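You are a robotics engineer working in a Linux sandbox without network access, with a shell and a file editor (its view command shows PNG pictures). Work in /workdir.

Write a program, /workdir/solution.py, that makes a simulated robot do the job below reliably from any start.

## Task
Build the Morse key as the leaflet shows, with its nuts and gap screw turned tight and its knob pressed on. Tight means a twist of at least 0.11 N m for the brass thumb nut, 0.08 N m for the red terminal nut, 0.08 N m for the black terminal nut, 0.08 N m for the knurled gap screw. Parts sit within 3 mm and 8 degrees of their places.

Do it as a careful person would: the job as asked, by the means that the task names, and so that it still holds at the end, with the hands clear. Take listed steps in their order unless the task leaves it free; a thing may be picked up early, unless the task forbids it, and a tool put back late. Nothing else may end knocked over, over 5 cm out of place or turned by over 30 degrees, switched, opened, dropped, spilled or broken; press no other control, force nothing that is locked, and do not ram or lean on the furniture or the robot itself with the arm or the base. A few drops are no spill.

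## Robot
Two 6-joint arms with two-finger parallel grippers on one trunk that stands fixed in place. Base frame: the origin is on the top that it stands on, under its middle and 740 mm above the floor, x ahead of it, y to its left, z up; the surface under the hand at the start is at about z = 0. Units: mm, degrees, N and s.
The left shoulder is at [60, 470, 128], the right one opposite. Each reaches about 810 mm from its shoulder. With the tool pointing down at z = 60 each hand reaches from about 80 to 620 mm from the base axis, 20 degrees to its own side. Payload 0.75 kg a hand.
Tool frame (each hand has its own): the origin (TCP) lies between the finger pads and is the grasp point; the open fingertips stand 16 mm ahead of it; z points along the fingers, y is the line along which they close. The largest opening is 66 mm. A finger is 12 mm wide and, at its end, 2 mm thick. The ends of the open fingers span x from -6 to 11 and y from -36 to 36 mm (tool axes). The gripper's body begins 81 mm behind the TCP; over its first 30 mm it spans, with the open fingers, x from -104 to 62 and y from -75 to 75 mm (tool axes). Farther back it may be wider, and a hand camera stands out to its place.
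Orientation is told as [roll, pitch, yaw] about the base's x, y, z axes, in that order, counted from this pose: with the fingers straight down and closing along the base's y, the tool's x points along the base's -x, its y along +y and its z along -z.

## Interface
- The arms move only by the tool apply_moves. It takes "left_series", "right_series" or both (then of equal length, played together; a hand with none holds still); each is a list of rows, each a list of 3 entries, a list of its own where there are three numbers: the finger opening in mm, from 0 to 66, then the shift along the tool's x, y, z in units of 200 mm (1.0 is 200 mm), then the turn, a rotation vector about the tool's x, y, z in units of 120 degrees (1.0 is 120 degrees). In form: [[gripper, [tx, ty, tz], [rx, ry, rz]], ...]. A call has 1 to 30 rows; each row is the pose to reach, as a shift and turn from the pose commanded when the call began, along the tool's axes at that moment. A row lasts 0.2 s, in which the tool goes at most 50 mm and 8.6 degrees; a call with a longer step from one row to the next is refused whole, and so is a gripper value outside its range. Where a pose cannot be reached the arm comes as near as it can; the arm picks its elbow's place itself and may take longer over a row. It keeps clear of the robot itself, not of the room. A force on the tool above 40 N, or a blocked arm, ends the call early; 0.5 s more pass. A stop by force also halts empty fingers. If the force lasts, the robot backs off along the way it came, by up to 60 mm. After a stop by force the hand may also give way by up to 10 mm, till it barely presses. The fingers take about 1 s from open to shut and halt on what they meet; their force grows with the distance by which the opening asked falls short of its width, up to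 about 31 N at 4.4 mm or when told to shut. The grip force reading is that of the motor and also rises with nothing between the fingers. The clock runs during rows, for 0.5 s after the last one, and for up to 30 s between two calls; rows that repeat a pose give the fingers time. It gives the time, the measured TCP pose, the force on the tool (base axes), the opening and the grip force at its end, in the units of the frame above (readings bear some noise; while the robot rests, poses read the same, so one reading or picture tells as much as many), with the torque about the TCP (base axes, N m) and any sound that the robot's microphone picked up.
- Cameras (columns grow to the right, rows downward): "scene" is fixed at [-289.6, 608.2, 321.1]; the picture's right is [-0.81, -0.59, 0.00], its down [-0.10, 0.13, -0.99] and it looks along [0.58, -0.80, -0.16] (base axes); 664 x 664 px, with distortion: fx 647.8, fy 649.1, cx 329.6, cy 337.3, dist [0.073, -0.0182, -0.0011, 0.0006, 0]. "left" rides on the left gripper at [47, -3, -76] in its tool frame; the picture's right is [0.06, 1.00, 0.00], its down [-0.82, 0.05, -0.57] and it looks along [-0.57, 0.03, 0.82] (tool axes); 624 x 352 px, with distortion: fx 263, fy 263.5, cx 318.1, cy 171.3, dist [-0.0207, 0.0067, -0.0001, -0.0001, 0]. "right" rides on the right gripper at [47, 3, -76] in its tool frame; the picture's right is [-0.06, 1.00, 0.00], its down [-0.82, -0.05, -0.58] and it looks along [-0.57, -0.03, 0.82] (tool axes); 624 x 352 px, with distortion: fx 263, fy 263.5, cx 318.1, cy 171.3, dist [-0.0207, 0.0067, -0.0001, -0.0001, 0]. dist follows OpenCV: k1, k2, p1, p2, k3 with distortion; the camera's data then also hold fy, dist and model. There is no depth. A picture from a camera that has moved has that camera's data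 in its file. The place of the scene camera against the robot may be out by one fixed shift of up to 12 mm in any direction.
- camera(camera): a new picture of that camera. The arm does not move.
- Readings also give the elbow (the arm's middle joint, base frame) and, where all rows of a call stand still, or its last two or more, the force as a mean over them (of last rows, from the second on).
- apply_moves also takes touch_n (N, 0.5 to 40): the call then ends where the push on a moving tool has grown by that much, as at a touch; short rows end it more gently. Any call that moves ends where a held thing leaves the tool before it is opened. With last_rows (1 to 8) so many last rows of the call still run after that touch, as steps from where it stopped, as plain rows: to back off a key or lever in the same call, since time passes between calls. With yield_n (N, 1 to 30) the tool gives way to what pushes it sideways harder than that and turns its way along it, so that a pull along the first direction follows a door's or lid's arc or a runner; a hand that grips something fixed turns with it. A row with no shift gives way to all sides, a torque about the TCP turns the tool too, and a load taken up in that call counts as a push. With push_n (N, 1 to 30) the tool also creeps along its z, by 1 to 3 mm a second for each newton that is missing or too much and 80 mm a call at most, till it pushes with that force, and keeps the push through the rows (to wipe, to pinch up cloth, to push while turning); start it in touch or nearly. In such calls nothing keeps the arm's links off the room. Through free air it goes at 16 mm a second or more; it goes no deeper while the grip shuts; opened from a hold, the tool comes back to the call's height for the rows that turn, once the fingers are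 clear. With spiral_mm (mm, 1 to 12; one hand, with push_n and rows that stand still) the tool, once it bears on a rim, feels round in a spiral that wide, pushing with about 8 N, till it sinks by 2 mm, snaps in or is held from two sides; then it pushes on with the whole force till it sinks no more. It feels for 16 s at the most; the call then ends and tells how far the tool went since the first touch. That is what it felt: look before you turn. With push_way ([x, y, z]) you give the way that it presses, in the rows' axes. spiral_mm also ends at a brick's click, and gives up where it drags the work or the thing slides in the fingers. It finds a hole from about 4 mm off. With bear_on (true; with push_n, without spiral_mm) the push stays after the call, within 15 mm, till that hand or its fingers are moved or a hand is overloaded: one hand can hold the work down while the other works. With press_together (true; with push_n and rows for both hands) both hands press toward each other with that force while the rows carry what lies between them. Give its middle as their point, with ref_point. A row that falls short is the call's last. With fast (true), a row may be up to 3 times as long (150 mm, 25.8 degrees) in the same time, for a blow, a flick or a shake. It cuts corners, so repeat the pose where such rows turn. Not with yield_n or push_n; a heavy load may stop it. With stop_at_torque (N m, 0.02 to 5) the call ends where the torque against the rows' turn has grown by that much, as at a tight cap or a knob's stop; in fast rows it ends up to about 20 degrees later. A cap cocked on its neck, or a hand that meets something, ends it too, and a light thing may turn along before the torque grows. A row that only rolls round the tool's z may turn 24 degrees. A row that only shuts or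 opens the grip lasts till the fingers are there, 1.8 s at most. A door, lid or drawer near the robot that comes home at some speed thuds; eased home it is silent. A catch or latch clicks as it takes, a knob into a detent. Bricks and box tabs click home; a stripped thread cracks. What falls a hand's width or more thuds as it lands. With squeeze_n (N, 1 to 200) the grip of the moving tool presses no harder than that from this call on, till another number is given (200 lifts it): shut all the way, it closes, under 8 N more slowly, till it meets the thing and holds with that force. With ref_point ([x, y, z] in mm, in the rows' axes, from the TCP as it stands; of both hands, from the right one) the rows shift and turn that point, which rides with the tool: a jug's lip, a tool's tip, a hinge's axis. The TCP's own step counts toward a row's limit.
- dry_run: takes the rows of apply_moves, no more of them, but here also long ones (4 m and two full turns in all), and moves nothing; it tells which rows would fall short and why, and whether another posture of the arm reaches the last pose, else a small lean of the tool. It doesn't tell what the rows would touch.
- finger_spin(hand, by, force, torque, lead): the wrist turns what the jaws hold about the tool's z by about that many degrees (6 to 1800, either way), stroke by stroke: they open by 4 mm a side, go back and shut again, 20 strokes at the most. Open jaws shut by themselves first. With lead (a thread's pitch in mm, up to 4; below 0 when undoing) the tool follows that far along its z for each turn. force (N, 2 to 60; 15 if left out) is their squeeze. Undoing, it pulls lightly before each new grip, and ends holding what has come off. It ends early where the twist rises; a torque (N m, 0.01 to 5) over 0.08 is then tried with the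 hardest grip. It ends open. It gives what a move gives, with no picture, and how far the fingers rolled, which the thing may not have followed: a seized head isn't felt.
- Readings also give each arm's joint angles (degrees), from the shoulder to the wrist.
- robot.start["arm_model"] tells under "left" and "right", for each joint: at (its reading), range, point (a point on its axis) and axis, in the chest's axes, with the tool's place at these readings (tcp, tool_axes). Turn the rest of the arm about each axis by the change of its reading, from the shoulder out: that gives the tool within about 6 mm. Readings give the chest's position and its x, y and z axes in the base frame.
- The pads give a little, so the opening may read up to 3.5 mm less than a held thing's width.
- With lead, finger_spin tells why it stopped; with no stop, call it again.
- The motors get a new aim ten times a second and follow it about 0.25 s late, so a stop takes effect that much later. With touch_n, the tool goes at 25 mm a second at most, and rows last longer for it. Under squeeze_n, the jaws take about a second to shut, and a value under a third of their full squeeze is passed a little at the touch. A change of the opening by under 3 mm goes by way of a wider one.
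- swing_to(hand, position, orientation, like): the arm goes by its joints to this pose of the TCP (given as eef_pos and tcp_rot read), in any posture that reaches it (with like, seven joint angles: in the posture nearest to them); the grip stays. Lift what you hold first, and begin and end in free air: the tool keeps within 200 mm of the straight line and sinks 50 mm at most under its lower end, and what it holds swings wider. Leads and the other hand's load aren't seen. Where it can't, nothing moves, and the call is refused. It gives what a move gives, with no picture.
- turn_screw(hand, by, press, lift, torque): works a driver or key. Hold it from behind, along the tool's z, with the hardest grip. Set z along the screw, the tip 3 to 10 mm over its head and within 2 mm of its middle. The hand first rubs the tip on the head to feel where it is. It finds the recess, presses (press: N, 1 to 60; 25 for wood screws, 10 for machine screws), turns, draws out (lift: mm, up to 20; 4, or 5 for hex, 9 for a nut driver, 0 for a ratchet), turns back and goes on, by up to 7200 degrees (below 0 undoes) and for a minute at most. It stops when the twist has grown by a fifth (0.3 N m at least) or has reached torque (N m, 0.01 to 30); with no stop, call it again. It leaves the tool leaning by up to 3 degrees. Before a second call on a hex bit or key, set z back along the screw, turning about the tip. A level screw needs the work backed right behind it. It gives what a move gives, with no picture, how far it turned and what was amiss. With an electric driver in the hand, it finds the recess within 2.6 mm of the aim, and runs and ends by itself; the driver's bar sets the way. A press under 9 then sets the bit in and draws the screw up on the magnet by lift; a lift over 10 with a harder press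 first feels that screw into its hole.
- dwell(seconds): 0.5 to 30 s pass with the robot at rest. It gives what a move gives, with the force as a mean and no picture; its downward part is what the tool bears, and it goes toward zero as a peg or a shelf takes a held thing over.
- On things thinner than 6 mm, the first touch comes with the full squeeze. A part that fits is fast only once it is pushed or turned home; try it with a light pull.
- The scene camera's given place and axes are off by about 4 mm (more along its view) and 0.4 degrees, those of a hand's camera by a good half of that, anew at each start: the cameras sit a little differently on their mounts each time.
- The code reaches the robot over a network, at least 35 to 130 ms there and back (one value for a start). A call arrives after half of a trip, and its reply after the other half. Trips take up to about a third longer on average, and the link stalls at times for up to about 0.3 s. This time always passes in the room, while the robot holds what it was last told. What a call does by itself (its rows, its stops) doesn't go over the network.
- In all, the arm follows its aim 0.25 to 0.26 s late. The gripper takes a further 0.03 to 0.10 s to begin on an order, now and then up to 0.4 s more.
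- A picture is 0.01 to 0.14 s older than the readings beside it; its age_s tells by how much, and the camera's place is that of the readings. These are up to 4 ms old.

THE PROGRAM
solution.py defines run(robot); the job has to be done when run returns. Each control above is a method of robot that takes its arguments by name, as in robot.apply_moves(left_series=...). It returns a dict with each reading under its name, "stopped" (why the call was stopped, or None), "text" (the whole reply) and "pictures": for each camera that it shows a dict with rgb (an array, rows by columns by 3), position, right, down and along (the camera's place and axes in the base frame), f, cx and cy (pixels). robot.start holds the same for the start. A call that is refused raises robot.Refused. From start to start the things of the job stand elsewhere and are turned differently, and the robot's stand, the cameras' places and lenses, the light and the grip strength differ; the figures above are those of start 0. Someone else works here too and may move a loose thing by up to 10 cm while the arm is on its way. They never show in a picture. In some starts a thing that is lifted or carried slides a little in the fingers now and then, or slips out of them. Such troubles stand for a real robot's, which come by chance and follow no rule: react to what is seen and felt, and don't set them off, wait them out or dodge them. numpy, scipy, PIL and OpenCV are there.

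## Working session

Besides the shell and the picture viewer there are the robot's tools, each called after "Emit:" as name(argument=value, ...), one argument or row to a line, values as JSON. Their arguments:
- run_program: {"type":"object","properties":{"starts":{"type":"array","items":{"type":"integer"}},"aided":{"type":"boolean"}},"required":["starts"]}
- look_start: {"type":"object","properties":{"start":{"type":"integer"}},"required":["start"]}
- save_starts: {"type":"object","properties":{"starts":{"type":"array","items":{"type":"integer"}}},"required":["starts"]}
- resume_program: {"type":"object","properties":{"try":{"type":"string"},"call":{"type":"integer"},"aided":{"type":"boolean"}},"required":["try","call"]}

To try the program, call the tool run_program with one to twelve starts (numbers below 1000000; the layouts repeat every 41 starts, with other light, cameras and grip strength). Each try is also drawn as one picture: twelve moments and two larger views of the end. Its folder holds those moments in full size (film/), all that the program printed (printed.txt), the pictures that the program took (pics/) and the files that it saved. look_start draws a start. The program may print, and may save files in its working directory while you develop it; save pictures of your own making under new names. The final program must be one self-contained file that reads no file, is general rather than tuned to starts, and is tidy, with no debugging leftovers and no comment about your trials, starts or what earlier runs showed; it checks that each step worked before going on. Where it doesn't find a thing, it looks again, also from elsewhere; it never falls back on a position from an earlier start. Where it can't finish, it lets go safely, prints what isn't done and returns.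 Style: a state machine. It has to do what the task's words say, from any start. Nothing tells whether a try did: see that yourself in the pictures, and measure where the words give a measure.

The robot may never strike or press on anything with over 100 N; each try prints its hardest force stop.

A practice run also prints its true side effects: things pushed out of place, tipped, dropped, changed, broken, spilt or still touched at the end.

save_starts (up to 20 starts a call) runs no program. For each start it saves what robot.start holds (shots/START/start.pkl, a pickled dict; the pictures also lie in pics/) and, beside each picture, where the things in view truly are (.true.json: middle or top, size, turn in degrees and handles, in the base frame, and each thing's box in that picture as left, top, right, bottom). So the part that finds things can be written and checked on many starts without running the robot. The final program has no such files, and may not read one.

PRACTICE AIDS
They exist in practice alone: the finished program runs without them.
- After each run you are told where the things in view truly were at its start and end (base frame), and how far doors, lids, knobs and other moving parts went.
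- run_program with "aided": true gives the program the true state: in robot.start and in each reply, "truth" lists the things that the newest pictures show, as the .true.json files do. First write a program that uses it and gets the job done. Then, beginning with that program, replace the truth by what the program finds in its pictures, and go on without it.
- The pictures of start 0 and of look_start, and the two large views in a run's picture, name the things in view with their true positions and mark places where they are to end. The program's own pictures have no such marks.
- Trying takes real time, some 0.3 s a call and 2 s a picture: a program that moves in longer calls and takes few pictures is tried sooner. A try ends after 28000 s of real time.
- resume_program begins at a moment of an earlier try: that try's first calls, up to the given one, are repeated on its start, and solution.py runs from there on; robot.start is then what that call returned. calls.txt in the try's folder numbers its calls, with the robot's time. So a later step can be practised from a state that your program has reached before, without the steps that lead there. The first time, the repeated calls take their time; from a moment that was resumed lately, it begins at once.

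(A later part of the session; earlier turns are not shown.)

```bash
cd /workdir; cat src/70_machine*
```

```text
# ------------------------------------------------------------------ the state machine

class State(Enum):
    SURVEY = auto()      # sweep the table with both cameras
    CALIBRATE = auto()   # measure the base, and the arms against it
    CHART = auto()       # find the board, the obstacles and the parts in the survey
    SEEK = auto()        # look closely at the likeliest place of the next part
    GRASP = auto()       # take it
    SET_DOWN = auto()    # put it on a free spot: to stand it up, or for the other arm
    INSERT = auto()      # lower it into its place
    PRESS = auto()       # push the knob home
    CHECK = auto()       # see that it is there
    TIGHTEN = auto()     # screw it down
    NEXT = auto()        # go on to the leaflet's next part
    RECOVER = auto()     # get clear after a move that ended early
    FINISH = auto()      # let go, take the hands away and report
    DONE = auto()


class Builder:
    """Each state is a method of the same name that returns the next state."""

    MOST_STATES = 90
    MOST_SURVEYS = 6
    SQUEEZE = 15
    SNUG, TIGHT = 0.08, 0.15

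    def __init__(self, robot):
        self.refused = robot.Refused
        self.rig = Rig(robot)
        self.todo = list(STEPS)
        self.shots, self.base_known = [], False
        self.sightings, self.planner = {}, None
        self.begin_step()

    def begin_step(self):
        self.states = self.surveys = self.setbacks = 0
        self.rejected = []
        self.part = self.held = None
        self.fresh = self.placed = self.fastened = False

    @property
    def step(self):
        return self.todo[0]

    def run(self, state=State.SURVEY):
        while state is not State.DONE:
            state = self.advance(state)

    def advance(self, state):
        self.states += 1
        if self.states > self.MOST_STATES or self.surveys > self.MOST_SURVEYS:
            state = State.FINISH
        try:
            return getattr(self, state.name.lower())()
        except (Halted, self.refused) as trouble:
            self.set_back(f"a move ended early ({trouble})")
            return State.RECOVER

    def set_back(self, reason):
        print(f"{self.step.kind.name}: {reason}")
        self.setbacks += 1
        if self.planner:
            self.planner.whim = min(0.7 * self.setbacks, 4.0)

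    def resume(self):
        """The state that goes on from where the part now is."""
        if self.planner is None or not self.base_known:
            return State.SURVEY
        if self.placed:
            return State.CHECK
        if self.held is None:
            return State.SEEK
        direct = self.planner.worth_seating(self.rig.arm, self.step.kind, self.rig.seat(self.step), self.rig.key, inv(self.held.at))
        return State.INSERT if direct else State.SET_DOWN

    # finding

    def views(self):
        return [self.rig.view(*shot) for shot in self.shots]

    def survey(self):
        lane = LANES[self.surveys % len(LANES)] if self.base_known else LANES[0]
        self.shots = self.rig.sweep(*lane)
        self.surveys += 1
        self.fresh, self.rejected = True, []
        return State.CHART if self.base_known else State.CALIBRATE

    def calibrate(self):
        rig = self.rig
        for _, rough in Grid(*TABLE_AREA).find(self.views(), plate, count=2):
            rough = shifted(rough, UP * (BOARD_TOP - rough[2, 3]))
            first = rig.arm if self.held else rig.nearest(rough[:3, 3])
            others = [] if self.held else [arm for arm in rig.arms if arm is not first]
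            self.base_known = rig.calibrate(first, rough) and all(rig.calibrate(arm, None) for arm in others)
            if self.base_known:
                return State.CHART
            self.set_back("the base isn't where it seemed to be")
        return State.SURVEY

    def chart(self):
        rig, views = self.rig, self.views()
        rig.chart = rig.chart or Chart(views)
        rig.chart.raise_bodies(rig.known() + [(TRUNK, np.eye(4))])
        self.planner = self.planner or Planner(rig.arms, rig.chart)
        kinds = [step.kind for step in self.todo]
        found = {kind: rig.chart.find(views, kind, rig.known()) for kind in dict.fromkeys(kinds)}
        self.sightings = share_out(found, {kind: kinds.count(kind) for kind in found})
        self.shots = []
        return self.resume()

    def seek(self):
        rig, kind = self.rig, self.step.kind
        sightings = self.sightings[kind]
        if not sightings or sightings[0][0] < 0.25 - 0.04 * self.surveys:
            return State.SURVEY
        spot = sightings.pop(0)[1][:3, 3]
        vantage = self.planner.vantage(rig.nearest(spot), spot)
        if vantage is None or self.is_rejected(spot):
            return State.SEEK
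        rig.use(rig.nearest(spot))
        rig.travel(vantage, 66)
        view = rig.look()
        around = Grid(spot - 140 - kind.size[0] / 2, spot + 140 + kind.size[0] / 2).find([view], kind, rig.known())
        self.part = self.recognise(view, [at for _, at in around if norm((at[:3, 3] - spot)[:2]) < 40])
        if self.part is not None:
            self.expect_at(self.part.middle)
            rig.chart.refresh(view, self.part)
            return State.GRASP
        self.set_back("not at the place where it was seen")
        self.rejected.append(spot[:2])
        others = [found[0][1][:3, 3] for other, found in self.sightings.items() if found and other is not kind]
        moved = [(score, at) for score, at in around
                 if score > 0.35 and not self.is_rejected(at[:3, 3]) and all(norm((at[:3, 3] - place)[:2]) > 20 for place in others)]
        sightings[:0] = moved[:1]
        return State.SEEK if moved or self.fresh else State.SURVEY

    def expect_at(self, place):
        self.sightings[self.step.kind].insert(0, (1.0, level_pose(place)))

    def is_rejected(self, spot):
        return any(norm(spot[:2] - place) < 15 for place in self.rejected)

    def recognise(self, view, sightings):
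        """The wanted part, if the view shows it at one of these sightings and no other missing part explains the sight better."""
        kind, known, chart = self.step.kind, self.rig.known(), self.rig.chart
        rivals = {step.kind for step in self.todo if step.kind.stuff == kind.stuff and step.kind.round and kind.round} - {kind}
        for sighting in sightings[:4]:
            part = identify(view, kind, sighting, chart, known)
            if part.score > 4 - min(self.surveys, 4) and all(identify(view, rival, sighting, chart, known).score < part.score for rival in rivals):
                return part
        return None

    # taking and setting down

    def grasp(self):
        rig, kind = self.rig, self.step.kind
        arm, grip, opening = self.planner.picking(self.part, rig.seat(self.step), rig.key)
        if arm is None:
            self.set_back("no arm can take it there")
            self.rejected.append(self.part.at[:2, 3])
            return State.SEEK
        rig.use(arm)
        hand = self.part.at @ grip
        back = UP - 0.5 * hand[:3, 2] * [1, 1, 0]
        rig.travel(arm.over(shifted(hand, 45 * back), 0), opening)
        if not self.follow_part(rig.look()):
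            return self.lose_part("it is gone")
        arm.lower_to(shifted(self.part.at @ grip, 20 * UP))
        view = rig.look()
        if not self.follow_part(view):
            return self.lose_part("it is gone")
        part, self.part = self.part, right_way_round(view, self.part, rig.known())
        if self.part is not part:
            arm.rise(50)
            return State.GRASP
        for floor in (0, BOARD_TOP) if self.part.doubt[2, 2] > 0.5 and not kind.stand else ():
            if abs(self.part.bottom - floor) < 3.5:
                self.part = self.part.grounded(floor)
        arm.settle(shifted(self.part.at @ grip, 3 * UP), PAD, 1.0, 4)
        arm.settle(self.part.at @ grip, PAD, 0.8, 4)
        arm.shut(self.SQUEEZE)
        if abs(arm.gap - kind.width) > 3.0:
            if arm.gap < 2:
                self.rejected.append(self.part.middle[:2])
            arm.open(opening)
            return self.lose_part("the fingers didn't close on it")
        self.held = clamped(self.part, arm.hand)
        self.held = self.seen_in_hand(rig.look(self.carried()))
        self.sightings[kind].pop(0)
        arm.rise(60)
        return self.resume() if self.holding() else State.RECOVER

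    def follow_part(self, view):
        seen = self.part.seen(view, self.rig.known())
        if seen.score > -4:
            self.part = seen
        return self.part is seen

    def lose_part(self, reason):
        self.set_back(reason)
        self.fresh = False
        self.rig.arm.rise(60)
        return State.SEEK

    def holding(self):
        return self.held is not None and abs(self.rig.arm.gap - self.held.kind.width) < 4.0

    def carried(self):
        at = self.rig.arm.hand @ self.held.at
        return [(self.held.kind.shape_at(at), at)]

    def seen_in_hand(self, view):
        """The held part in the hand's frame as this view shows it; it may have slid in the fingers."""
        hand = self.rig.arm.hand
        firm, slid = (Part(self.held.kind, hand @ self.held.at, turned_spread(self.held.doubt + more, hand)).seen(view, self.rig.known())
                      for more in (0, spread_of([2.5, 0, 2.5, 0, 6, 0])))
        part = slid if slid.score > max(firm.score, 0) + 4 else firm
        return Part(part.kind, inv(hand) @ part.at, self.held.doubt, part.score) if part.score > 0 else self.held

    def let_go(self, opening):
        self.rig.arm.push(-2)
        self.held = None
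        self.rig.arm.open(opening)
        self.rig.arm.rise(50)

    def set_down(self):
        rig, arm, kind = self.rig, self.rig.arm, self.step.kind
        at = self.planner.setting_down(arm, kind, inv(self.held.at))
        hand = at @ inv(self.held.at)
        rig.travel(shifted(hand, 20 * UP))
        if not self.holding():
            return State.RECOVER
        arm.settle(shifted(hand, 8 * UP), self.held.at[:3, 3], 2.0, 3)
        arm.bear_down(hand, self.held.at[:3, 3], 2.5, 4.0)
        self.let_go(kind.width + 17)
        self.expect_at(carry(at, [0, 0, kind.middle]))
        return State.SEEK

    # putting in

    def goal(self, spin, height):
        """The hand's pose that has the held part over its seat, with its underside at this height over the base's foot."""
        seat = self.rig.seat(self.step) @ level_pose((0, 0, height - self.step.seat[2]), spin)
        return seat @ inv(self.held.at)

    def height(self):
        return carry(inv(self.rig.key) @ self.rig.arm.hand, self.held.at[:3, 3])[2]

    def take_aim(self):
        view = self.rig.look(self.carried())
        if self.step.on_lever:
            self.rig.follow_lever(view, self.carried())
        self.held = self.seen_in_hand(view)

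    def insert(self):
        rig, arm, step = self.rig, self.rig.arm, self.step
        spin = self.planner.seating(arm, step.kind, rig.seat(step), rig.key, inv(self.held.at))[1]
        rig.travel(self.goal(spin, step.entry + 20))
        if not self.holding():
            return State.RECOVER
        self.take_aim()
        if rig.key_quality is not None and rig.key_quality < 0.2:
            self.set_back("the base isn't where it was")
            self.base_known = False
            return State.SURVEY
        for _ in range(2):
            miss = offset(arm.hand, self.goal(spin, step.entry + 20))
            if norm(miss[:2]) > 9 or miss[2] > 12 or norm(miss[3:5]) > 3:
                arm.lower_to(self.goal(spin, step.entry + 20))
                self.take_aim()
        arm.settle(self.goal(spin, step.entry + 8), self.held.at[:3, 3], 1.0, 4)
        self.take_aim()
        if not self.slide_on(spin):
            self.set_back("it didn't go in")
            arm.push(-2)
            arm.rise(60)
            return State.SET_DOWN if self.setbacks % 3 == 0 else State.INSERT
        self.placed = True
        self.let_go(release_gap(step.kind))
        return State.CHECK

    def slide_on(self, spin):
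        """Lower the held part on its pin or into its ring, stirring it where it sticks; tells whether it went in."""
        arm, step, point = self.rig.arm, self.step, self.held.at[:3, 3]
        depth, home = step.entry - step.slides_to, self.goal(spin, step.slides_to)
        arm.settle(self.goal(spin, step.entry + 3), point, 0.5, 7)
        arm.bear_down(self.goal(spin, step.entry), point, 3.0, 2.0)
        arm.bear_down(home, point, 3.0, 3.0)
        for radius in (1.5, 2.3, 3.2):
            if self.height() > step.slides_to + min(3.0, 0.4 * depth):
                arm.stir(point, radius)
                arm.bear_down(home, point, 2.5 + radius / 2, 3.0)
        self.rig.calibration.loosen_key(1.0)
        return self.height() < step.entry - min(4.0, 0.55 * depth) and norm(arm.miss(home, point)[:2]) < 4

    def press(self):
        rig, step = self.rig, self.step
        arm = self.hover(step.slides_to + KNOB_HEIGHT + 25, 66)
        top = self.astride(step.slides_to + KNOB_HEIGHT, THUMB)
        arm.shut(200)
        arm.settle(shifted(top, 10 * UP), THUMB, 1.0, 4)
        arm.settle(shifted(top, 4 * UP), THUMB, 0.7, 5)
        arm.heard.clear()
        arm.bear_down(shifted(top, -8 * UP), THUMB, 3.0, 3.0)
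        for force in range(6, 25, 2):
            if arm.has_heard("snap") or norm(arm.miss(top, THUMB)[:2]) > 7:
                break
            arm.push(force)
        arm.push(0)
        arm.rise(45)
        arm.open(66)
        self.fastened = arm.has_heard("snap") and not arm.has_heard("pop")
        if not self.fastened:
            self.set_back("it didn't snap on")
        return State.CHECK

    def seen_seated(self):
        """The part as a new look shows it near its seat, and its offset from where it should now be."""
        rig, step = self.rig, self.step
        view = rig.look()
        rig.follow_lever(view)
        expected = shifted(rig.seat(step), UP * (0 if self.fastened else step.slides_to - step.seat[2]))
        doubt = spread_of([1.5, 1.5, 2, 3, 3, 0.1 if step.kind.round else 2])
        near, far = (Part(step.kind, expected, scale * doubt).seen(view, rig.known()) for scale in (1, 9))
        part = far if far.score > max(near.score, 2) + 6 else near
        return part, offset(expected, part.at)

    def check(self):
        rig, step = self.rig, self.step
        self.part, miss = self.seen_seated()
        for aside in (70, -70):
            if self.part.score < 2:
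                self.hover(step.entry + 60, 66, aside)
                self.part, miss = self.seen_seated()
        absent = self.part.score < 2
        if self.fastened:
            if step.spin_tips and not absent and miss[2] > 3.2 and self.setbacks < 3:
                self.set_back("it isn't all the way down")
                self.fastened = False
                return State.TIGHTEN
        elif absent or norm(miss[:2]) > 4 or miss[2] > max(3.5, 0.6 * (step.entry - step.slides_to)) or self.part.tilt > 14:
            self.set_back("it didn't stay in its place")
            self.placed = self.fresh = False
            self.expect_at(self.part.middle)
            return State.SEEK if absent else State.GRASP
        elif step.slides_to > step.seat[2]:
            return State.TIGHTEN if step.spin_tips else State.PRESS
        rig.built[step] = inv(rig.key) @ (self.part.at if step.kind is lever else rig.seat(step))
        return State.NEXT

    # screwing down

    def astride(self, height, point=TIP, yaw=None):
        """The upright hand with a point of it on the seat's axis, at this height over the base's foot."""
        axes = hand_axes(heading(-self.rig.arm.hand[:3, 0]) if yaw is None else yaw)
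        return pose(self.rig.seat(self.step)[:3, 3] + UP * (height - self.step.seat[2]) - axes @ point, axes)

    def hover(self, height, opening, aside=0):
        """Bring the nearer hand over the seat, facing the base, and measure where it is."""
        rig = self.rig
        place = rig.seat(self.step)[:3, 3]
        arm = rig.use(rig.nearest(place))
        rig.travel(arm.over(self.astride(height, yaw=heading(rig.key[:3, 3] - place) + aside), 0), opening)
        view = rig.look()
        if self.step.on_lever:
            rig.follow_lever(view)
        return arm

    def tighten(self):
        step, opening = self.step, release_gap(self.step.kind)
        arm = self.hover(step.spin_tips + 40, opening)
        snug = False
        for _ in range(14):
            arm.roll(-30 if snug else -150)
            too_high = -arm.miss(self.astride(step.spin_tips), TIP)[2]
            if too_high < -3:
                arm.rise(25)
            if not -3 <= too_high < 12:
                arm.lower_to(self.astride(step.spin_tips + 14))
                arm.settle(self.astride(step.spin_tips + 3), TIP, 1.0, 4)
            arm.settle(self.astride(step.spin_tips), TIP, 0.7, 5)
            arm.shut(200)
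            if abs(arm.gap - step.kind.width) > 4:
                self.set_back("it isn't between the fingers")
                break
            self.fastened = snug and arm.roll(30, 3.0, stop_at_torque=self.TIGHT)
            if self.fastened:
                break
            snug = arm.roll(150, stop_at_torque=self.SNUG)
            arm.open(opening)
        self.rig.calibration.loosen_key(1.5)
        arm.open(opening)
        arm.rise(50)
        return State.CHECK

    # going on and giving up

    def next(self):
        print(f"{self.todo.pop(0).kind.name}: done")
        self.rig.chart.raise_bodies(self.rig.known() + [(TRUNK, np.eye(4))])
        self.planner.whim = 0.0
        self.begin_step()
        return State.SEEK if self.todo else State.FINISH

    def recover(self):
        arm = self.rig.arm
        if self.held is not None:
            arm.shut(self.SQUEEZE)
            if not self.holding():
                self.set_back("it has left the fingers")
                self.held, self.fresh = None, False
                self.expect_at(np.append(arm.hand[:2, 3], BOARD_TOP))
        if self.held is None and arm.opening == 0:
            arm.open(release_gap(self.step.kind))
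        arm.rise(60)
        for other in self.rig.arms:
            if other.adrift:
                other.resync()
        return self.resume()

    def finish(self):
        try:
            if self.holding():
                self.set_down()
            elif self.rig.arm.opening == 0:
                self.rig.arm.open(45)
            for arm in sorted(self.rig.arms, key=lambda arm: arm is not self.rig.arm):
                self.rig.park(arm)
        except (Halted, self.refused) as trouble:
            print(f"The hands couldn't be taken away: {trouble}")
        print("Not done: " + ", ".join(step.kind.name for step in self.todo) if self.todo else "The Morse key is built.")
        return State.DONE


def run(robot):
    Builder(robot).run()
```

```bash
cd /workdir; cat src/00* src/10* src/20* src/25* src/27* src/28* | cut -c1-260
```

```text
"""Build the Morse key of the leaflet with two soft arms and their hand cameras."""

from dataclasses import dataclass
from enum import Enum, auto
from functools import cached_property, lru_cache

import cv2
import numpy as np
from scipy.optimize import lsq_linear
from scipy.spatial import ConvexHull
from scipy.spatial.transform import Rotation


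# ------------------------------------------------------------------ geometry

DOWN = np.diag([-1.0, 1.0, -1.0])
UP = np.array([0.0, 0.0, 1.0])


def turn(vector):
    """The rotation matrix of a rotation vector in degrees."""
    return cv2.Rodrigues(np.radians(np.array(vector, float)))[0]


def turn_vector(matrix):
    return Rotation.from_matrix(matrix[:3, :3]).as_rotvec(degrees=True)


def pose(place=(0, 0, 0), axes=None):
    frame = np.eye(4)
    frame[:3, 3] = place
    if axes is not None:
        frame[:3, :3] = axes
    return frame


def level_pose(place, yaw=0.0):
    return pose(place, turn([0, 0, yaw]))


def hand_axes(yaw, pitch=0.0):
    """Tool axes with the fingers down; a negative pitch points them away from the camera's side."""
    return turn([0, 0, yaw]) @ turn([0, pitch, 0]) @ DOWN


def inv(frame):
    return pose(-frame[:3, :3].T @ frame[:3, 3], frame[:3, :3].T)


def carry(frame, points):
    return np.asarray(points, float) @ frame[:3, :3].T + frame[:3, 3]


def unit(vector):
    vector = np.asarray(vector, float)
    return vector / np.maximum(np.linalg.norm(vector, axis=-1, keepdims=True), 1e-9)


def norm(vector):
    return float(np.linalg.norm(vector))


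def wrap(angle, period=360.0):
    return (angle + period / 2) % period - period / 2


def heading(vector):
    return float(np.degrees(np.arctan2(vector[1], vector[0])))


def angle_between(a, b):
    return float(np.degrees(np.arccos(np.clip(unit(a) @ unit(b), -1, 1))))


def swing(a, b):
    """The smallest rotation that takes direction a to direction b."""
    axis = np.cross(a, b)
    if norm(axis) < 1e-9:
        axis = np.cross(a, [0.6, 0.8, 0.0])
    return turn(unit(axis) * angle_between(a, b))


def offset(a, b):
    """The shift (mm) and turn (degrees) from pose a to pose b, in the axes both are given in."""
    return np.concatenate([b[:3, 3] - a[:3, 3], turn_vector(b[:3, :3] @ a[:3, :3].T)])


def nudged(frame, change):
    return pose(frame[:3, 3] + change[:3], turn(change[3:]) @ frame[:3, :3])


def shifted(frame, shift):
    return pose(frame[:3, 3] + shift, frame[:3, :3])


def between(a, b, share):
    return nudged(a, offset(a, b) * share)


def spread_of(sigmas, axes=np.eye(3)):
    """The covariance of a pose whose three shifts and three turns are uncertain along the given axes."""
    return turned_spread(np.diag(np.square(np.array(sigmas, float))), axes)


def turned_spread(spread, axes):
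    both = np.kron(np.eye(2), axes[:3, :3])
    return both @ spread @ both.T


# ------------------------------------------------------------------ shapes

GREEN, TABLE, BLACK, BRASS, RED, STEEL, BLUE, WOOD, FINGER, HOLE, MIRROR = range(11)


class Solid:
    """A convex piece: its face planes, and its edges with the two faces that meet at each."""

    def __init__(self, points, stuff, creases=True):
        self.points = np.asarray(points, float)
        self.stuff = stuff
        hull = ConvexHull(self.points)
        normals = hull.equations[:, :3]
        ends, sides = [], []
        for face, neighbours in enumerate(hull.neighbors):
            for corner, other in enumerate(neighbours):
                if other > face and normals[face] @ normals[other] < 0.9999:
                    ends.append(np.delete(hull.simplices[face], corner))
                    sides.append((normals[face], normals[other]))
        self.ends, self.sides = np.array(ends), np.array(sides)
        self.sharp = creases & (np.sum(self.sides[:, 0] * self.sides[:, 1], axis=1) < 0.3)
        self.planes = hull.equations[np.unique(hull.equations.round(4), axis=0, return_index=True)[1]]


class Shape:
    """Convex pieces that move as one."""

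    def __init__(self, *solids):
        self.solids = solids
        firsts = np.cumsum([0] + [len(s.points) for s in solids])
        self.points = np.vstack([s.points for s in solids])
        self.ends = np.vstack([s.ends + first for s, first in zip(solids, firsts)])
        self.sides = np.vstack([s.sides for s in solids])
        self.sharp = np.concatenate([s.sharp for s in solids])
        self.owner = np.concatenate([np.full(len(s.ends), i) for i, s in enumerate(solids)])
        self.planes = np.vstack([s.planes for s in solids])
        self.counts = np.array([len(s.planes) for s in solids])
        self.stuff = np.array([s.stuff for s in solids])
        self.middles = np.array([s.points.mean(axis=0) for s in solids])


def block(xs, ys, zs, stuff, corner=0.0, bevel=0.0, creases=True):
    """A box; its upright corners may be rounded and its level edges too."""
    angles = np.radians([0, 30, 60, 90] if corner else [0])
    levels = [(zs[0], 0), (zs[1], 0)]
    if bevel:
        arc = [(bevel * (1 - np.sin(a)), bevel * (1 - np.cos(a))) for a in np.radians([0, 45, 90])]
        levels = [(zs[0] + rise, inset) for rise, inset in arc] + [(zs[1] - rise, inset) for rise, inset in arc]
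    points = [(x - sx * (corner - (corner - inset) * np.cos(a)), y - sy * (corner - (corner - inset) * np.sin(a)), z)
              for sx, x in zip((-1, 1), xs) for sy, y in zip((-1, 1), ys) for a in angles for z, inset in levels]
    return Solid(points, stuff, creases)


def turned(profile, stuff, at=(0, 0), sides=24, axes=np.eye(3), creases=True):
    """A convex body of revolution from (radius, height) pairs."""
    angles = np.arange(sides) * 2 * np.pi / sides
    points = np.array([(r * np.cos(a), r * np.sin(a), z) for r, z in profile for a in angles])
    return Solid(points @ axes.T + [at[0], at[1], at[2] if len(at) > 2 else 0], stuff, creases)


def rod(radius, low, high, stuff, at=(0, 0), **more):
    return turned([(radius, low), (radius, high)], stuff, at, **more)


def post(radius, low, high, stuff, at):
    """A pin with a chamfered end."""
    return turned([(radius, low), (radius, high - 1.2), (radius - 1.2, high)], stuff, at, 12, creases=False)


def mark(radius, height, stuff=HOLE, at=(0, 0)):
    """A round patch in a level face, such as the mouth of a hole."""
    return rod(radius, height - 0.03, height + 0.03, stuff, at, sides=24, creases=False)


def finger_pair(gap):
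    """Both fingers in the tool's frame: the two wedges that end in the tips, and all that they hide."""
    def level(xs, ys, z, side):
        return [(x, side * (y + gap / 2), z) for x in xs for y in ys]

    wedges, roots = [], []
    for side in (-1, 1):
        knee = level((-16.4, 17.9), (3.9, 15.0), -26, side)
        wedges.append(Solid(level((-1.5, 8.3), (-0.2, 1.75), 15.6, side) + knee, FINGER, False))
        roots.append(Solid(knee + level((-20.8, 20.7), (4.5, 19), -38, side), FINGER, False))
        roots.append(Solid(level((-19.8, 19.7), (4.5, 18), -35, side) + level((-22.8, 25.2), (5, 21), -43, side)
                           + level((-26.8, 27.2), (6, 22), -62, side), FINGER, False))
    return Shape(*wedges), Shape(*roots)


def base_shape():
    """The key's base; x runs from the terminals to the contact ring, z up from the board."""
    solids = [block((-100, 100), (-46, 46), (2.9, 22), BLACK, 3.7, 3.5),
              rod(10.5, 22, 23.7, RED, (-84, -32), creases=False),
              rod(4.8, 22, 28.7, BRASS, (-52, 0), sides=16),
              post(3.0, 22, 30.7, BRASS, (24, 0)),
              turned([(9.75, 22), (9.75, 25.9), (8.75, 26.9)], BRASS, (56, 0), creases=False)]
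    for side in (-1, 1):
        solids += [block((-28, -4), sorted((9 * side, 36.9 * side)), (22, 47.4), BRASS),
                   post(2.35, 47.4, 67, BRASS, (-16, 28 * side)),
                   rod(6.95, 23.7, 27.5, BRASS, (-84, 32 * side), sides=6, axes=turn([0, 0, 30])),
                   post(2.5, 27.5, 39.8, BRASS, (-84, 32 * side))]
    return Shape(*solids)


BOARD_TOP, BOARD_RIM = 9.0, 4.0
TRUNK = Shape(rod(52, 0, 55, BLACK), rod(38, 0, 100, BLACK), rod(28, 0, 500, BLACK))
BASE = base_shape()
PLATE = BASE.solids[0]
SPRING = Shape(rod(6.25, 0, 13.6, BLUE, creases=False))
STUD = Shape(rod(6.5, 0, 11, MIRROR, creases=False), rod(2.5, 11, 13, STEEL, sides=12, creases=False),
             mark(6.5, 11, STEEL), mark(6.5, 0, STEEL))
LEVER = Shape(block((-73, 73), (-5.9, 5.9), (0, 9.7), BRASS, 3.5),
              block((-33, -19), (-8.2, 8.2), (0, 9.72), BRASS, creases=False),
              rod(2.5, -17.5, 17.5, STEEL, (-26, 0, 8), sides=12, axes=turn([90, 0, 0]), creases=False),
              post(3.0, 9.7, 26, STEEL, (61, 0)), mark(2.8, 9.7, at=(-62, 0)))
BRIDGE = Shape(block((-38, 38), (-12, 12), (0, 6.5), BRASS, 5), mark(2.9, 6.5, at=(28, 0)), mark(2.9, 6.5, at=(-28, 0)))
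THUMB_NUT = Shape(rod(7.1, 0, 3.5, MIRROR, creases=False), rod(9.3, 3.5, 13.5, MIRROR, creases=False),
                  mark(9.3, 13.5, BRASS), mark(3.2, 13.55), mark(9.3, 3.5, BRASS), mark(7.1, 0, BRASS), mark(3.2, -0.05))
GAP_SCREW = Shape(rod(2.5, 0, 18, MIRROR, sides=12, creases=False), rod(4, 18, 21, MIRROR, sides=12, creases=False),
                  rod(8.6, 21, 31.5, MIRROR, creases=False), mark(8.6, 31.5, STEEL))
DISC = Shape(rod(22, 0, 3.8, BLACK, sides=36, creases=False))
KNOB = Shape(rod(8.8, 0, 15.3, BLACK, creases=False),
             turned([(13.5, 15.3), (14.5, 20.8), (14.5, 21.9), (12, 25.5), (3, 28)], BLACK, creases=False))
KNOB_HEIGHT = KNOB.points[:, 2].max()
BLACK_NUT, RED_NUT = (Shape(turned([(8.95, 0), (8.95, 12.4), (7.4, 16.8)], stuff, creases=False), mark(3.0, 0))
                      for stuff in (BLACK, RED))


@dataclass(frozen=True, eq=False)
class Kind:
    """What is known of a sort of part. Its frame has z up from its underside, and x along it if it is long."""

    name: str
    shape: Shape
    stuff: int
    size: tuple             # length and width of the patch that it shows from above
    level: float            # height of that patch over its underside
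    middle: float = 0.0     # height of the middle of its widest piece
    tips: float = 0.0       # height of the fingertips when it is held upright
    width: float = 0.0      # the opening that holds it
    tilts: tuple = (0,)     # the tilts at which it can rest
    steady: float = 0.0     # a tilt from which it falls back upright
    stand: float = 0.0      # height of the supports on which it is laid out
    period: int = 15        # the turn after which it looks the same

    @property
    def round(self):
        return self.size[0] == self.size[1]

    @cached_property
    def lying(self):
        """Its shape when it lies: steel then shows by its edges alone, and polished brass in its own colour."""
        steel = self.stuff == STEEL
        return Shape(*(Solid(solid.points, MIRROR if steel else self.stuff if solid.stuff == MIRROR else solid.stuff, steel)
                       for solid in self.shape.solids if solid.stuff == HOLE or np.ptp(solid.points[:, 2]) > 1))

    def shape_at(self, at):
        return self.lying if abs(at[2, 2]) < 0.6 else self.shape


spring = Kind("coil spring", SPRING, BLUE, (12, 12), 9, 6.8, 4.5, 12.1, (0, 90), 16)
stud = Kind("contact stud", STUD, STEEL, (13, 13), 11, 6.0, 5.8, 12.2, (0, 90, 180), 20)
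lever = Kind("lever", LEVER, BRASS, (146, 13), 7, 5.0, 0.5, 11.6, stand=10, period=360)
bridge = Kind("bridge", BRIDGE, BRASS, (76, 24), 4, 3.3, 0.5, 23.3, stand=9, period=180)
thumb_nut = Kind("brass thumb nut", THUMB_NUT, BRASS, (19, 19), 12, 8.5, 4.5, 17.8, (0, 90, 180), 18)
gap_screw = Kind("gap screw", GAP_SCREW, STEEL, (17, 17), 30, 26.3, 22.5, 16.5, (0, 90, 180))
disc = Kind("finger disc", DISC, BLACK, (44, 44), 2, 1.9, -1.5, 43.2, stand=10)
knob = Kind("knob", KNOB, BLACK, (28, 28), 19, 20.0, 14.0, 27.5, (0, 74, 175), 10)
black_nut = Kind("black terminal nut", BLACK_NUT, BLACK, (18, 18), 11, 7.5, 4.5, 16.8, (0, 90, 180), 20)
red_nut = Kind("red terminal nut", RED_NUT, RED, (18, 18), 11, 7.5, 4.5, 16.8, (0, 90, 180), 20)
plate = Kind("base", BASE, BLACK, (200, 92), 22, period=360)


@dataclass(frozen=True, eq=False)
class Step:
    """One part of the leaflet. Places and heights are in the frame of the key's base."""

    kind: Kind
    seat: tuple             # where its underside ends
    entry: float            # the height at which it meets its pin, ring or slot
    slides_to: float        # the height to which it slides before it is turned or pressed
    yaw: float = 0.0
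    spin_tips: float = 0.0  # for a threaded part, the height of the fingertips while they turn it
    on_lever: bool = False


STEPS = (Step(spring, (24, 0, 22), 30.7, 22),
         Step(stud, (56, 0, 22.5), 26.9, 22.5),
         Step(lever, (10, 0, 36), 47.4, 36),
         Step(bridge, (-16, 0, 47.4), 67, 47.4, yaw=90),
         Step(thumb_nut, (-16, -28, 54), 67, 59, spin_tips=59.5),
         Step(thumb_nut, (-16, 28, 54), 67, 59, spin_tips=59.5),
         Step(gap_screw, (-52, 0, 28.5), 45.7, 34.4, spin_tips=53, on_lever=True),
         Step(disc, (71, 0, 45.7), 62, 45.7, on_lever=True),
         Step(knob, (71, 0, 49.5), 62, 51, on_lever=True),
         Step(black_nut, (-84, 32, 27.5), 39.8, 32.3, spin_tips=32),
         Step(red_nut, (-84, -32, 27.5), 39.8, 32.3, spin_tips=32))

# The colours of each stuff, once the board is balanced to BOARD_COLOUR: share, middle tone and spread of the tone.
BOARD_COLOUR = np.array([84.0, 110.0, 90.0])
PALETTE = [
    (GREEN, 0.8, (5.65, -0.084, 0.023), (0.22, 0.009, 0.006)),
    (GREEN, 0.2, (5.15, -0.080, 0.025), (0.25, 0.012, 0.008)),
    (TABLE, 0.7, (6.22, 0.018, 0.049), (0.20, 0.005, 0.006)),
    (TABLE, 0.3, (5.75, 0.020, 0.057), (0.25, 0.006, 0.008)),
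    (BLACK, 0.25, (4.45, -0.045, 0.028), (0.28, 0.034, 0.016)),
    (BLACK, 0.45, (4.88, 0.010, 0.020), (0.20, 0.010, 0.010)),
    (BLACK, 0.3, (5.25, 0.005, 0.007), (0.30, 0.006, 0.006)),
    (BRASS, 0.6, (5.35, 0.076, 0.259), (0.60, 0.041, 0.042)),
    (BRASS, 0.1, (6.45, 0.040, 0.200), (0.12, 0.035, 0.045)),
    (BRASS, 0.3, (5.70, 0.107, 0.266), (0.30, 0.012, 0.018)),
    (RED, 0.65, (5.42, 0.379, 0.226), (0.35, 0.045, 0.028)),
    (RED, 0.35, (5.85, 0.214, 0.122), (0.30, 0.050, 0.030)),
    (STEEL, 0.7, (5.85, 0.004, 0.019), (0.27, 0.006, 0.008)),
    (STEEL, 0.3, (6.44, 0.001, 0.005), (0.20, 0.005, 0.009)),
    (BLUE, 0.5, (4.79, -0.074, -0.067), (0.35, 0.024, 0.036)),
    (BLUE, 0.5, (5.32, -0.059, -0.070), (0.28, 0.016, 0.022)),
    (WOOD, 1.0, (5.70, 0.072, 0.150), (0.35, 0.014, 0.018)),
    (FINGER, 1.0, (4.72, 0.002, 0.031), (0.30, 0.014, 0.013)),
    (HOLE, 1.0, (4.5, 0.02, 0.1), (0.6, 0.1, 0.15)),
]
```

```bash
cd /workdir; cat src/30* src/35* src/38*
```

```text
# ------------------------------------------------------------------ seeing

class Picture:
    """One picture of a hand camera. Points are in the camera's frame: right, down, along."""

    def __init__(self, shot, balance=(1.0, 1.0, 1.0)):
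        self.rgb = cv2.GaussianBlur(shot["rgb"].astype(np.float32), (0, 0), 0.6) * np.float32(balance)
        self.focus = np.array([shot["f"], shot.get("fy", shot["f"])])
        self.centre = np.array([shot["cx"], shot["cy"]])
        self.dist = np.array(shot.get("dist", np.zeros(5)), float)
        self.size = np.array(self.rgb.shape[1::-1])

    @cached_property
    def shows(self):
        """For each pixel and stuff, from 0 to 1: the chance that it shows that stuff."""
        like = np.exp(likeness(self.rgb))
        like[..., BLACK] += like[..., FINGER]
        like[..., FINGER] = like[..., BLACK]
        return np.float16(like / (like[..., :FINGER].sum(axis=2, keepdims=True) + 0.3))

    @cached_property
    def contrast(self):
        """For each pixel: how much brighter, redder and yellower it is than the colours around it."""
        around = cv2.medianBlur(np.uint8(self.rgb.clip(0, 255)), 41).astype(np.float32)
        return np.float16(tone(self.rgb) - tone(around))

    @cached_property
    def odd(self):
        """For each pixel, from 0 to 1: how much a dull colour differs from the colours around it."""
        differs = np.linalg.norm(np.float32(self.contrast[..., 1:]), axis=2)
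        return np.clip(differs / 0.018 - 0.3, 0, 1) * (1 - self.shows[..., [BRASS, RED, WOOD]].sum(axis=2))

    @cached_property
    def glare(self):
        """For each pixel, from 0 to 1: how much it outshines the colours around it, as polished metal can."""
        return np.clip(self.contrast[..., 0] / 0.1 - 0.6, 0, 1) * (self.rgb.min(axis=2) > 150)

    @cached_property
    def bluish(self):
        """For each pixel, from 0 to 1: how surely it lies on a bluish thing, or within a ring of it."""
        bluer = np.clip(-self.contrast[..., 2] / 0.03 - 0.4, 0, 1) * np.clip(0.8 - tone(self.rgb)[..., 2] / 0.025, 0, 1)
        return cv2.morphologyEx(bluer, cv2.MORPH_CLOSE, cv2.getStructuringElement(cv2.MORPH_ELLIPSE, (11, 11)))

    def distort(self, flat):
        k1, k2, p1, p2, k3 = self.dist
        x, y = flat[..., 0], flat[..., 1]
        rr = np.minimum(x * x + y * y, 4.0)
        gain = 1 + rr * (k1 + rr * (k2 + rr * k3))
        return np.stack([x * gain + 2 * p1 * x * y + p2 * (rr + 2 * x * x),
                         y * gain + 2 * p2 * x * y + p1 * (rr + 2 * y * y)], axis=-1)

    def pixels(self, points):
        points = np.asarray(points, float)
        return self.distort(points[..., :2] / np.maximum(points[..., 2:], 1.0)) * self.focus + self.centre

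    def rays(self, pixels):
        goal = (np.asarray(pixels, float) - self.centre) / self.focus
        flat = goal.copy()
        for _ in range(3):
            flat += goal - self.distort(flat)
        return np.concatenate([flat, np.ones_like(flat[..., :1])], axis=-1)

    def holds(self, pixels, margin=3):
        return np.all((pixels >= margin) & (pixels <= self.size - 1 - margin), axis=-1)

    def silhouette(self, bodies, grow=0, without=None):
        """The pixels that these (shape, pose) pairs cover."""
        mask = np.zeros(self.rgb.shape[:2], np.uint8)
        for shape, at in bodies:
            for solid in shape.solids:
                points = carry(at, solid.points)
                if solid is not without and points[:, 2].max() > 20:
                    cv2.fillConvexPoly(mask, cv2.convexHull(np.int32(16 * self.pixels(points).clip(-4000, 4000))), 1, shift=4)
        return cv2.dilate(mask, np.ones((2 * grow + 1, 2 * grow + 1))) > 0

    def sample(self, pixels):
        """Colours at a table of pixel positions."""
        return cv2.remap(self.rgb, pixels.astype(np.float32), None, cv2.INTER_LINEAR, borderMode=cv2.BORDER_REPLICATE)


def tone(rgb):
    """Log brightness, red over green and yellow over blue."""
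    total = rgb.sum(axis=-1) + 20.0
    red, green, blue = rgb[..., 0], rgb[..., 1], rgb[..., 2]
    return np.stack([np.log(total), (red - green) / total, ((red + green) / 2 - blue) / total], axis=-1)


def likeness(rgb):
    """For each colour, the log likelihood that it shows each stuff (last axis)."""
    tones = tone(rgb)
    result = np.full(rgb.shape[:-1] + (MIRROR + 1,), 0.02, np.float32)
    for stuff, share, middle, spread in PALETTE:
        distance = np.square((tones - np.float32(middle)) / np.float32(spread)).sum(axis=-1)
        result[..., stuff] += share / np.prod(spread) / 15.7 * (1 + distance / 8) ** -5.5
    return np.log(result)


def cast(rays, bodies):
    """For rays from the camera: the depth and number of the first piece that each meets among (shape, pose) pairs."""
    normals = np.vstack([s.planes[:, :3] @ at[:3, :3].T for s, at in bodies])
    offsets = np.concatenate([s.planes[:, 3] - s.planes[:, :3] @ at[:3, :3].T @ at[:3, 3] for s, at in bodies])
    counts = np.concatenate([s.counts for s, _ in bodies])
    firsts = np.cumsum(counts) - counts
    slope = rays.astype(np.float32) @ normals.T.astype(np.float32)
    slope[slope == 0] = 1e-9
    depth = -offsets.astype(np.float32) / slope
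    enter = np.maximum.reduceat(np.where(slope < 0, depth, 0), firsts, axis=1)
    leave = np.minimum.reduceat(np.where(slope > 0, depth, 1e9), firsts, axis=1)
    enter[enter >= leave] = 1e9
    piece = enter.argmin(axis=1)
    return enter[np.arange(len(rays)), piece], piece


class Outline:
    """Points along the visible edges of a shape, with their outward normals and the stuffs on both sides."""

    def __init__(self, picture, shape, at, others, step=3.0):
        corners = carry(at, shape.points)
        spots = picture.pixels(corners)
        first, last = shape.ends.T
        facing = np.einsum("esk,ek->es", shape.sides, inv(at)[:3, 3] - shape.points[first]) > 0
        rim = facing[:, 0] != facing[:, 1]
        edges = np.flatnonzero((rim | (facing[:, 0] & shape.sharp)) & (np.maximum(corners[first, 2], corners[last, 2]) > 30))
        span = np.minimum(np.linalg.norm(spots[first[edges]] - spots[last[edges]], axis=1), 900)
        counts = np.ceil(span / step).astype(int) * (span > 0.3)
        edge = np.repeat(edges, counts)
        share = (np.arange(len(edge)) - np.repeat(np.cumsum(counts) - counts, counts) + 0.5) / np.repeat(counts, counts)
        weight = np.repeat(span / np.maximum(counts, 1), counts) / step
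        way = corners[last[edge]] - corners[first[edge]]
        seen = corners[first[edge]] + share[:, None] * way
        pixels = picture.pixels(seen)
        keep = picture.holds(pixels) & (seen[:, 2] > 30)
        edge, share, weight, way, seen, pixels = (v[keep] for v in (edge, share, weight, way, seen, pixels))
        normal = unit(picture.pixels(seen + 0.1 * unit(way)) - pixels)[:, ::-1] * [1, -1]
        inward = picture.pixels(seen + 0.1 * unit(carry(at, shape.middles)[shape.owner[edge]] - seen)) - pixels
        normal *= -np.sign(np.sum(normal * inward, axis=1, keepdims=True))
        bodies = [(shape, at)] + list(others)
        stuffs = np.concatenate([s.stuff for s, _ in bodies])
        depth, piece = cast(picture.rays(np.vstack([pixels - 0.7 * normal, pixels + 2.0 * normal])), bodies)
        stuff = np.where(depth < 1e8, stuffs[piece], -1).reshape(2, -1)
        depth, piece = depth.reshape(2, -1), piece.reshape(2, -1)
        slack = 1.5 + 0.025 * seen[:, 2]
        keep = (piece[0] == shape.owner[edge]) & (depth[1] > seen[:, 2] - slack)
        keep &= ~rim[edge] | (stuff[0] != stuff[1]) | (depth[1] > seen[:, 2] + 2 * slack)
        self.points = carry(inv(at), seen[keep])
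        self.edge, self.share, self.weight = edge[keep], share[keep], weight[keep]
        self.pixels, self.normal = pixels[keep], normal[keep]
        self.inner, self.outer = stuff[0, keep], np.where(stuff[1] == MIRROR, -1, stuff[1])[keep]
        self.faint = (self.inner == self.outer) | np.isin(self.inner, (HOLE, MIRROR)) | ((self.inner == BLACK) & (self.outer == FINGER))

    def __len__(self):
        return len(self.points)

    def search(self, picture, reach):
        """Move along each normal to the edge that fits best; gives its distance (pixels) and how good it is."""
        steps = np.arange(-reach - 3, reach + 4)
        strip = picture.sample(self.pixels[:, None] + steps[None, :, None] * self.normal[:, None])
        rows = np.arange(len(self))
        change = np.linalg.norm(strip[:, 2:] - strip[:, :-2], axis=2)
        level = np.sqrt(np.linalg.norm(strip[:, 2:] + strip[:, :-2], axis=2) + 30)
        middle, before, after = change[:, 2:-2], change[:, 1:-3], change[:, 3:-1]
        strength = (change / level)[:, 2:-2]
        like = likeness(strip)
        inner = like[rows, :, self.inner]
        rivals = np.where(np.arange(MIRROR + 1) == self.inner[:, None, None], -9, like)[:, :, :FINGER].max(axis=2)
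        outer = np.where((self.outer >= 0)[:, None], like[rows, :, self.outer], rivals)
        vote = np.tanh((inner - outer) / 3)
        inside, outside = (vote[:, :-6] + vote[:, 1:-5]) / 2, (vote[:, 5:-1] + vote[:, 6:]) / 2
        match = np.clip((inside - outside) / 1.5, 0.0, 1.0)
        own = np.tanh(np.clip(inner - like.max(axis=2) + 4, 0, 4) / 2)
        own[self.inner == MIRROR] = 0.8
        match = np.where(self.faint[:, None], 0.5 * own[:, 5:-1], match)
        worth = strength ** 2 / (strength ** 2 + 0.5) * match * ((middle >= before) & (middle > after))
        best = np.argmax(worth * np.exp(-0.5 * (steps[3:-3] / (0.7 * reach)) ** 2), axis=1)
        low, top, high = before[rows, best], middle[rows, best], after[rows, best]
        fine = np.clip((high - low) / (2 * np.maximum(2 * top - low - high, 1e-3)), -0.5, 0.5)
        return steps[3:-3][best] + fine, worth[rows, best]


class Fit:
    """The pose of a shape in a picture, found by drawing its outline to the edges, starting from an uncertain guess."""

    FLOOR = spread_of([0.08, 0.08, 0.25, 0.08, 0.08, 0.05])

    def __init__(self, picture, shape, guess, spread, others=(), used=None):
        self.picture, self.shape, self.others, self.used = picture, shape, others, used
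        self.at, self.spread, self.quality, self.length, self.score = guess, spread, 0.0, 0.0, -99.0
        self.information, self.pull = np.zeros((6, 6)), np.zeros(6)
        outline = Outline(picture, shape, guess, others, 4.0)
        if len(outline) < 6:
            return
        slope = self.slopes(outline)
        doubt = 2.5 * np.sqrt(np.percentile(np.sum(slope @ spread * slope, axis=1), 80))
        if doubt > 7:
            self.slide(outline, int(min(doubt, 48)))
        for reach in (12, 8, 5, 3, 3) if doubt > 16 else (7, 5, 3, 3) if doubt > 4 else (4, 3, 3):
            self.refine(guess, spread, reach)

    def slopes(self, outline):
        """How far each point of the outline moves along its normal as the pose changes."""
        points = carry(self.at, outline.points)
        normal = outline.normal * self.picture.focus
        shift = np.column_stack([normal / points[:, 2:], -np.sum(normal * points[:, :2], axis=1) / points[:, 2] ** 2])
        return np.hstack([shift, np.radians(np.cross(points - self.at[:3, 3], shift))])

    def slide(self, outline, reach):
        """Shift the whole outline across the picture to where its inside has the right colours and its outside has not."""
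        keep = ~outline.faint
        if not keep.any():
            return
        steps = np.arange(-reach, reach + 1, 1 + reach // 20)
        shifts = np.stack(np.meshgrid(steps, steps), axis=-1).reshape(-1, 2)
        weight = outline.weight[keep] * np.where(outline.inner[keep] == BLACK, 1, 2)
        score = -0.02 * weight.sum() * np.sum(np.square(shifts / reach), axis=1)
        for side in (-2, 2):
            spots = np.round(outline.pixels[keep] + side * outline.normal[keep]).astype(int) + shifts[:, None]
            spots = np.clip(spots, 0, self.picture.size - 1)
            score -= side * (self.picture.shows[spots[..., 1], spots[..., 0], outline.inner[keep]] @ weight)
        middle = outline.pixels.mean(axis=0)
        rays = unit(self.picture.rays([middle, middle + shifts[score.argmax()]]))
        moved = pose(axes=swing(*rays)) @ self.at
        slope = self.slopes(outline)
        gain = np.linalg.solve(slope.T @ slope / len(slope) + np.linalg.inv(self.spread), slope.T @ slope / len(slope))
        self.at = nudged(self.at, gain @ offset(self.at, moved))

    def refine(self, guess, spread, reach):
        outline = Outline(self.picture, self.shape, self.at, self.others, 2.5)
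        if len(outline) < 6:
            self.quality = 0.0
            return
        distance, worth = outline.search(self.picture, reach)
        share = outline.weight * (1.0 if self.used is None else self.used(outline.points))
        edges = outline.pixels + outline.normal * distance[:, None]
        prior = np.linalg.inv(spread)
        for _ in range(5):
            miss = np.sum((self.picture.pixels(carry(self.at, outline.points)) - edges) * outline.normal, axis=1)
            weight = worth * share / (1 + (3 * miss / reach) ** 2) ** 2
            slope = self.slopes(outline)
            information = slope.T @ (slope * weight[:, None])
            step = -np.linalg.solve(information + prior, slope.T @ (weight * miss) + prior @ offset(guess, self.at))
            self.at = nudged(self.at, step)
        damping = np.linalg.inv(np.eye(6) + information @ turned_spread(self.FLOOR, swing(UP, unit(self.at[:3, 3]))))
        self.information = damping @ information
        self.pull = damping @ (-slope.T @ (weight * miss) - information @ step)
        self.spread = np.linalg.inv(self.information + prior)
        self.outline, self.length = outline, 2.5 * share.sum()
        self.quality = weight.sum() / max(share.sum(), 1e-6)
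        self.score = np.where(outline.faint, 2 * (weight - 0.06 * share), weight - 0.3 * share).sum()


class View:
    """A picture with the true pose of its camera and the pieces of the robot that stand in it. Poses are in the robot's frame."""

    def __init__(self, picture, camera, fingers):
        self.picture, self.camera = picture, camera
        self.own = fingers + self.framed([(TRUNK, np.eye(4))])

    def framed(self, bodies):
        return [(shape, inv(self.camera) @ at) for shape, at in bodies]

    def fit(self, shape, guess, spread, others=()):
        back = inv(self.camera)
        fit = Fit(self.picture, shape, back @ guess, turned_spread(spread, back), self.own + self.framed(others))
        fit.place, fit.doubt = self.camera @ fit.at, turned_spread(fit.spread, self.camera)
        return fit

    def pixels(self, points):
        return self.picture.pixels(carry(inv(self.camera), points))

    def sample(self, table, points):
        """The values that a table of the picture's size has where these points are seen; 0 outside."""
        return cv2.remap(np.float32(table), np.float32(self.pixels(points).clip(-9, 9999)), None, cv2.INTER_LINEAR)

    def cover(self, bodies, grow=0, without=None):
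        return self.picture.silhouette(self.framed(bodies), grow, without)

    @cached_property
    def clear(self):
        """The pixels that the robot leaves free."""
        clear = ~self.picture.silhouette(self.own, 5)
        clear[int(0.85 * len(clear)):] = False
        return clear


# ------------------------------------------------------------------ loose parts

@dataclass
class Part:
    """A loose part with its pose and the covariance of that."""

    kind: Kind
    at: np.ndarray
    doubt: np.ndarray
    score: float = 0.0

    @property
    def body(self):
        return self.kind.shape_at(self.at), self.at

    @property
    def tilt(self):
        return angle_between(self.at[:3, 2], UP)

    @property
    def middle(self):
        return carry(self.at, [0, 0, self.kind.middle])

    @property
    def bottom(self):
        return carry(self.at, self.kind.shape.points)[:, 2].min()

    def seen(self, view, known):
        """The part as this view corrects it."""
        fit = view.fit(*self.body, self.doubt + spread_of([0.5, 0.5, 0.4, 0.1, 0.1, 0.1]), known)
        return Part(self.kind, fit.place, fit.doubt, fit.score)

    def grounded(self, floor):
        """The part, given that it rests on this floor."""
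        gain = self.doubt[2] / (self.doubt[2, 2] + 1)
        return Part(self.kind, nudged(self.at, gain * (floor - self.bottom)), self.doubt - np.outer(gain, self.doubt[2]), self.score)

    def overturned(self):
        """The part standing on its other end."""
        at = pose(self.at[:3, 3], turn([0, 0 if self.tilt > 90 else 180, 0]))
        return Part(self.kind, shifted(at, UP * (self.bottom - carry(at, self.kind.shape.points)[:, 2].min())), self.doubt)


def resting(kind, tilt, yaw, floor, view, spot):
    """The pose of a part at rest on that floor, with its top leaning toward that yaw, that the view shows on that spot."""
    at = pose(axes=turn([0, 0, yaw]) @ turn([0, tilt, 0]))
    at[2, 3] = floor - carry(at, kind.shape.points)[:, 2].min()
    middle = carry(at, [0, 0, kind.level if tilt < 45 else kind.middle if tilt < 135 else kind.level / 3])
    ray = spot - view.camera[:3, 3]
    return shifted(at, view.camera[:3, 3] + ray * (middle[2] - view.camera[2, 3]) / ray[2] - middle)


def floor_under(view, kind, spot, chart, key):
    """The height of what a part that is seen on this spot rests on, and the doubt in that."""
    ray, top = spot - view.camera[:3, 3], key[2, 3] + PLATE.points[:, 2].max()
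    if kind.round and covers(plate, key, spot + ray * (top + kind.level - spot[2]) / ray[2], -4):
        return top, 2
    inside = chart.inside[chart.cells(spot)]
    if abs(inside) < 7:
        return BOARD_TOP / 2 + 0.8 * kind.stand, 4
    return BOARD_TOP * (inside > 0) + 0.8 * kind.stand, 4 if kind.stand else 1


def identify(view, kind, sighting, chart, known):
    """The way of resting that best explains a sighting as a part of this kind. The key's base is the first known thing."""
    spot, parts = sighting[:3, 3], []
    floor, unsure = floor_under(view, kind, spot, chart, known[0][1])
    for tilt in kind.tilts:
        lying = 0 < tilt < 135
        yaws = range(0, 360, 30) if lying else [0] if kind.round else heading(sighting[:3, 0]) + np.arange(0, kind.period, 180)
        shift, turning = (2, 12 if lying else 0.1) if kind.round else (4, 4)
        for yaw in yaws:
            at = resting(kind, tilt, yaw, floor, view, spot)
            part = Part(kind, at, spread_of([shift, shift, unsure, 1, 1, turning])).seen(view, known)
            part.score -= lying * (4 if kind.stuff == STEEL else 2)
            parts.append(part)
    best = max(parts, key=lambda part: part.score)
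    if best.tilt > 135 and parts[0].score + 6 > best.score:
        parts[0].score, best = best.score, parts[0]
    return best


def roughness(view, part):
    """How much the middle of a standing part's upper face differs from a smooth shading."""
    places = np.mgrid[-4:4:21j, -4:4:21j].reshape(2, -1).T
    places = places[np.linalg.norm(places, axis=1) < 4]
    face = np.column_stack([places, np.full(len(places), part.kind.level if part.tilt < 90 else 0)])
    shade = np.log(view.sample(view.picture.rgb.sum(axis=2), carry(part.at, face)[None])[0] + 30)
    smooth = np.column_stack([np.ones(len(places)), places, places ** 2, places.prod(axis=1)])
    return np.percentile(np.abs(shade - smooth @ np.linalg.lstsq(smooth, shade, rcond=None)[0]), 96)


def right_way_round(view, part, known):
    """A near view tells on which end a part stands."""
    if 45 < part.tilt < 135 or max(part.kind.tilts) < 135:
        return part
    other = part.overturned().seen(view, known)
    upright, overturned = (part, other) if part.tilt < 90 else (other, part)
    if part.kind is stud:
        return upright if roughness(view, part) > 0.04 else overturned
    return upright if upright.score + (8 if part.kind is thumb_nut else 2) > overturned.score else overturned


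def clamped(part, hand):
    """A part in the frame of the hand that has shut on it: the fingers centre it and line it up with their pads."""
    at = inv(hand) @ part.at
    middle = carry(at, [0, 0, part.kind.middle]) * [1, 0, 1]
    along = 2 if part.kind.round else 0
    axes = swing(at[:3, along], at[:3, along] * [1, 0, 1]) @ at[:3, :3]
    doubt = turned_spread(part.doubt, inv(hand)) * np.outer(*[[1, 0, 1, 0, 0, 0]] * 2)
    return Part(part.kind, pose(middle - part.kind.middle * axes[:, 2], axes), doubt + spread_of([0.3, 0.2, 0.3, 0.5, 1.5, 0.3]))
```

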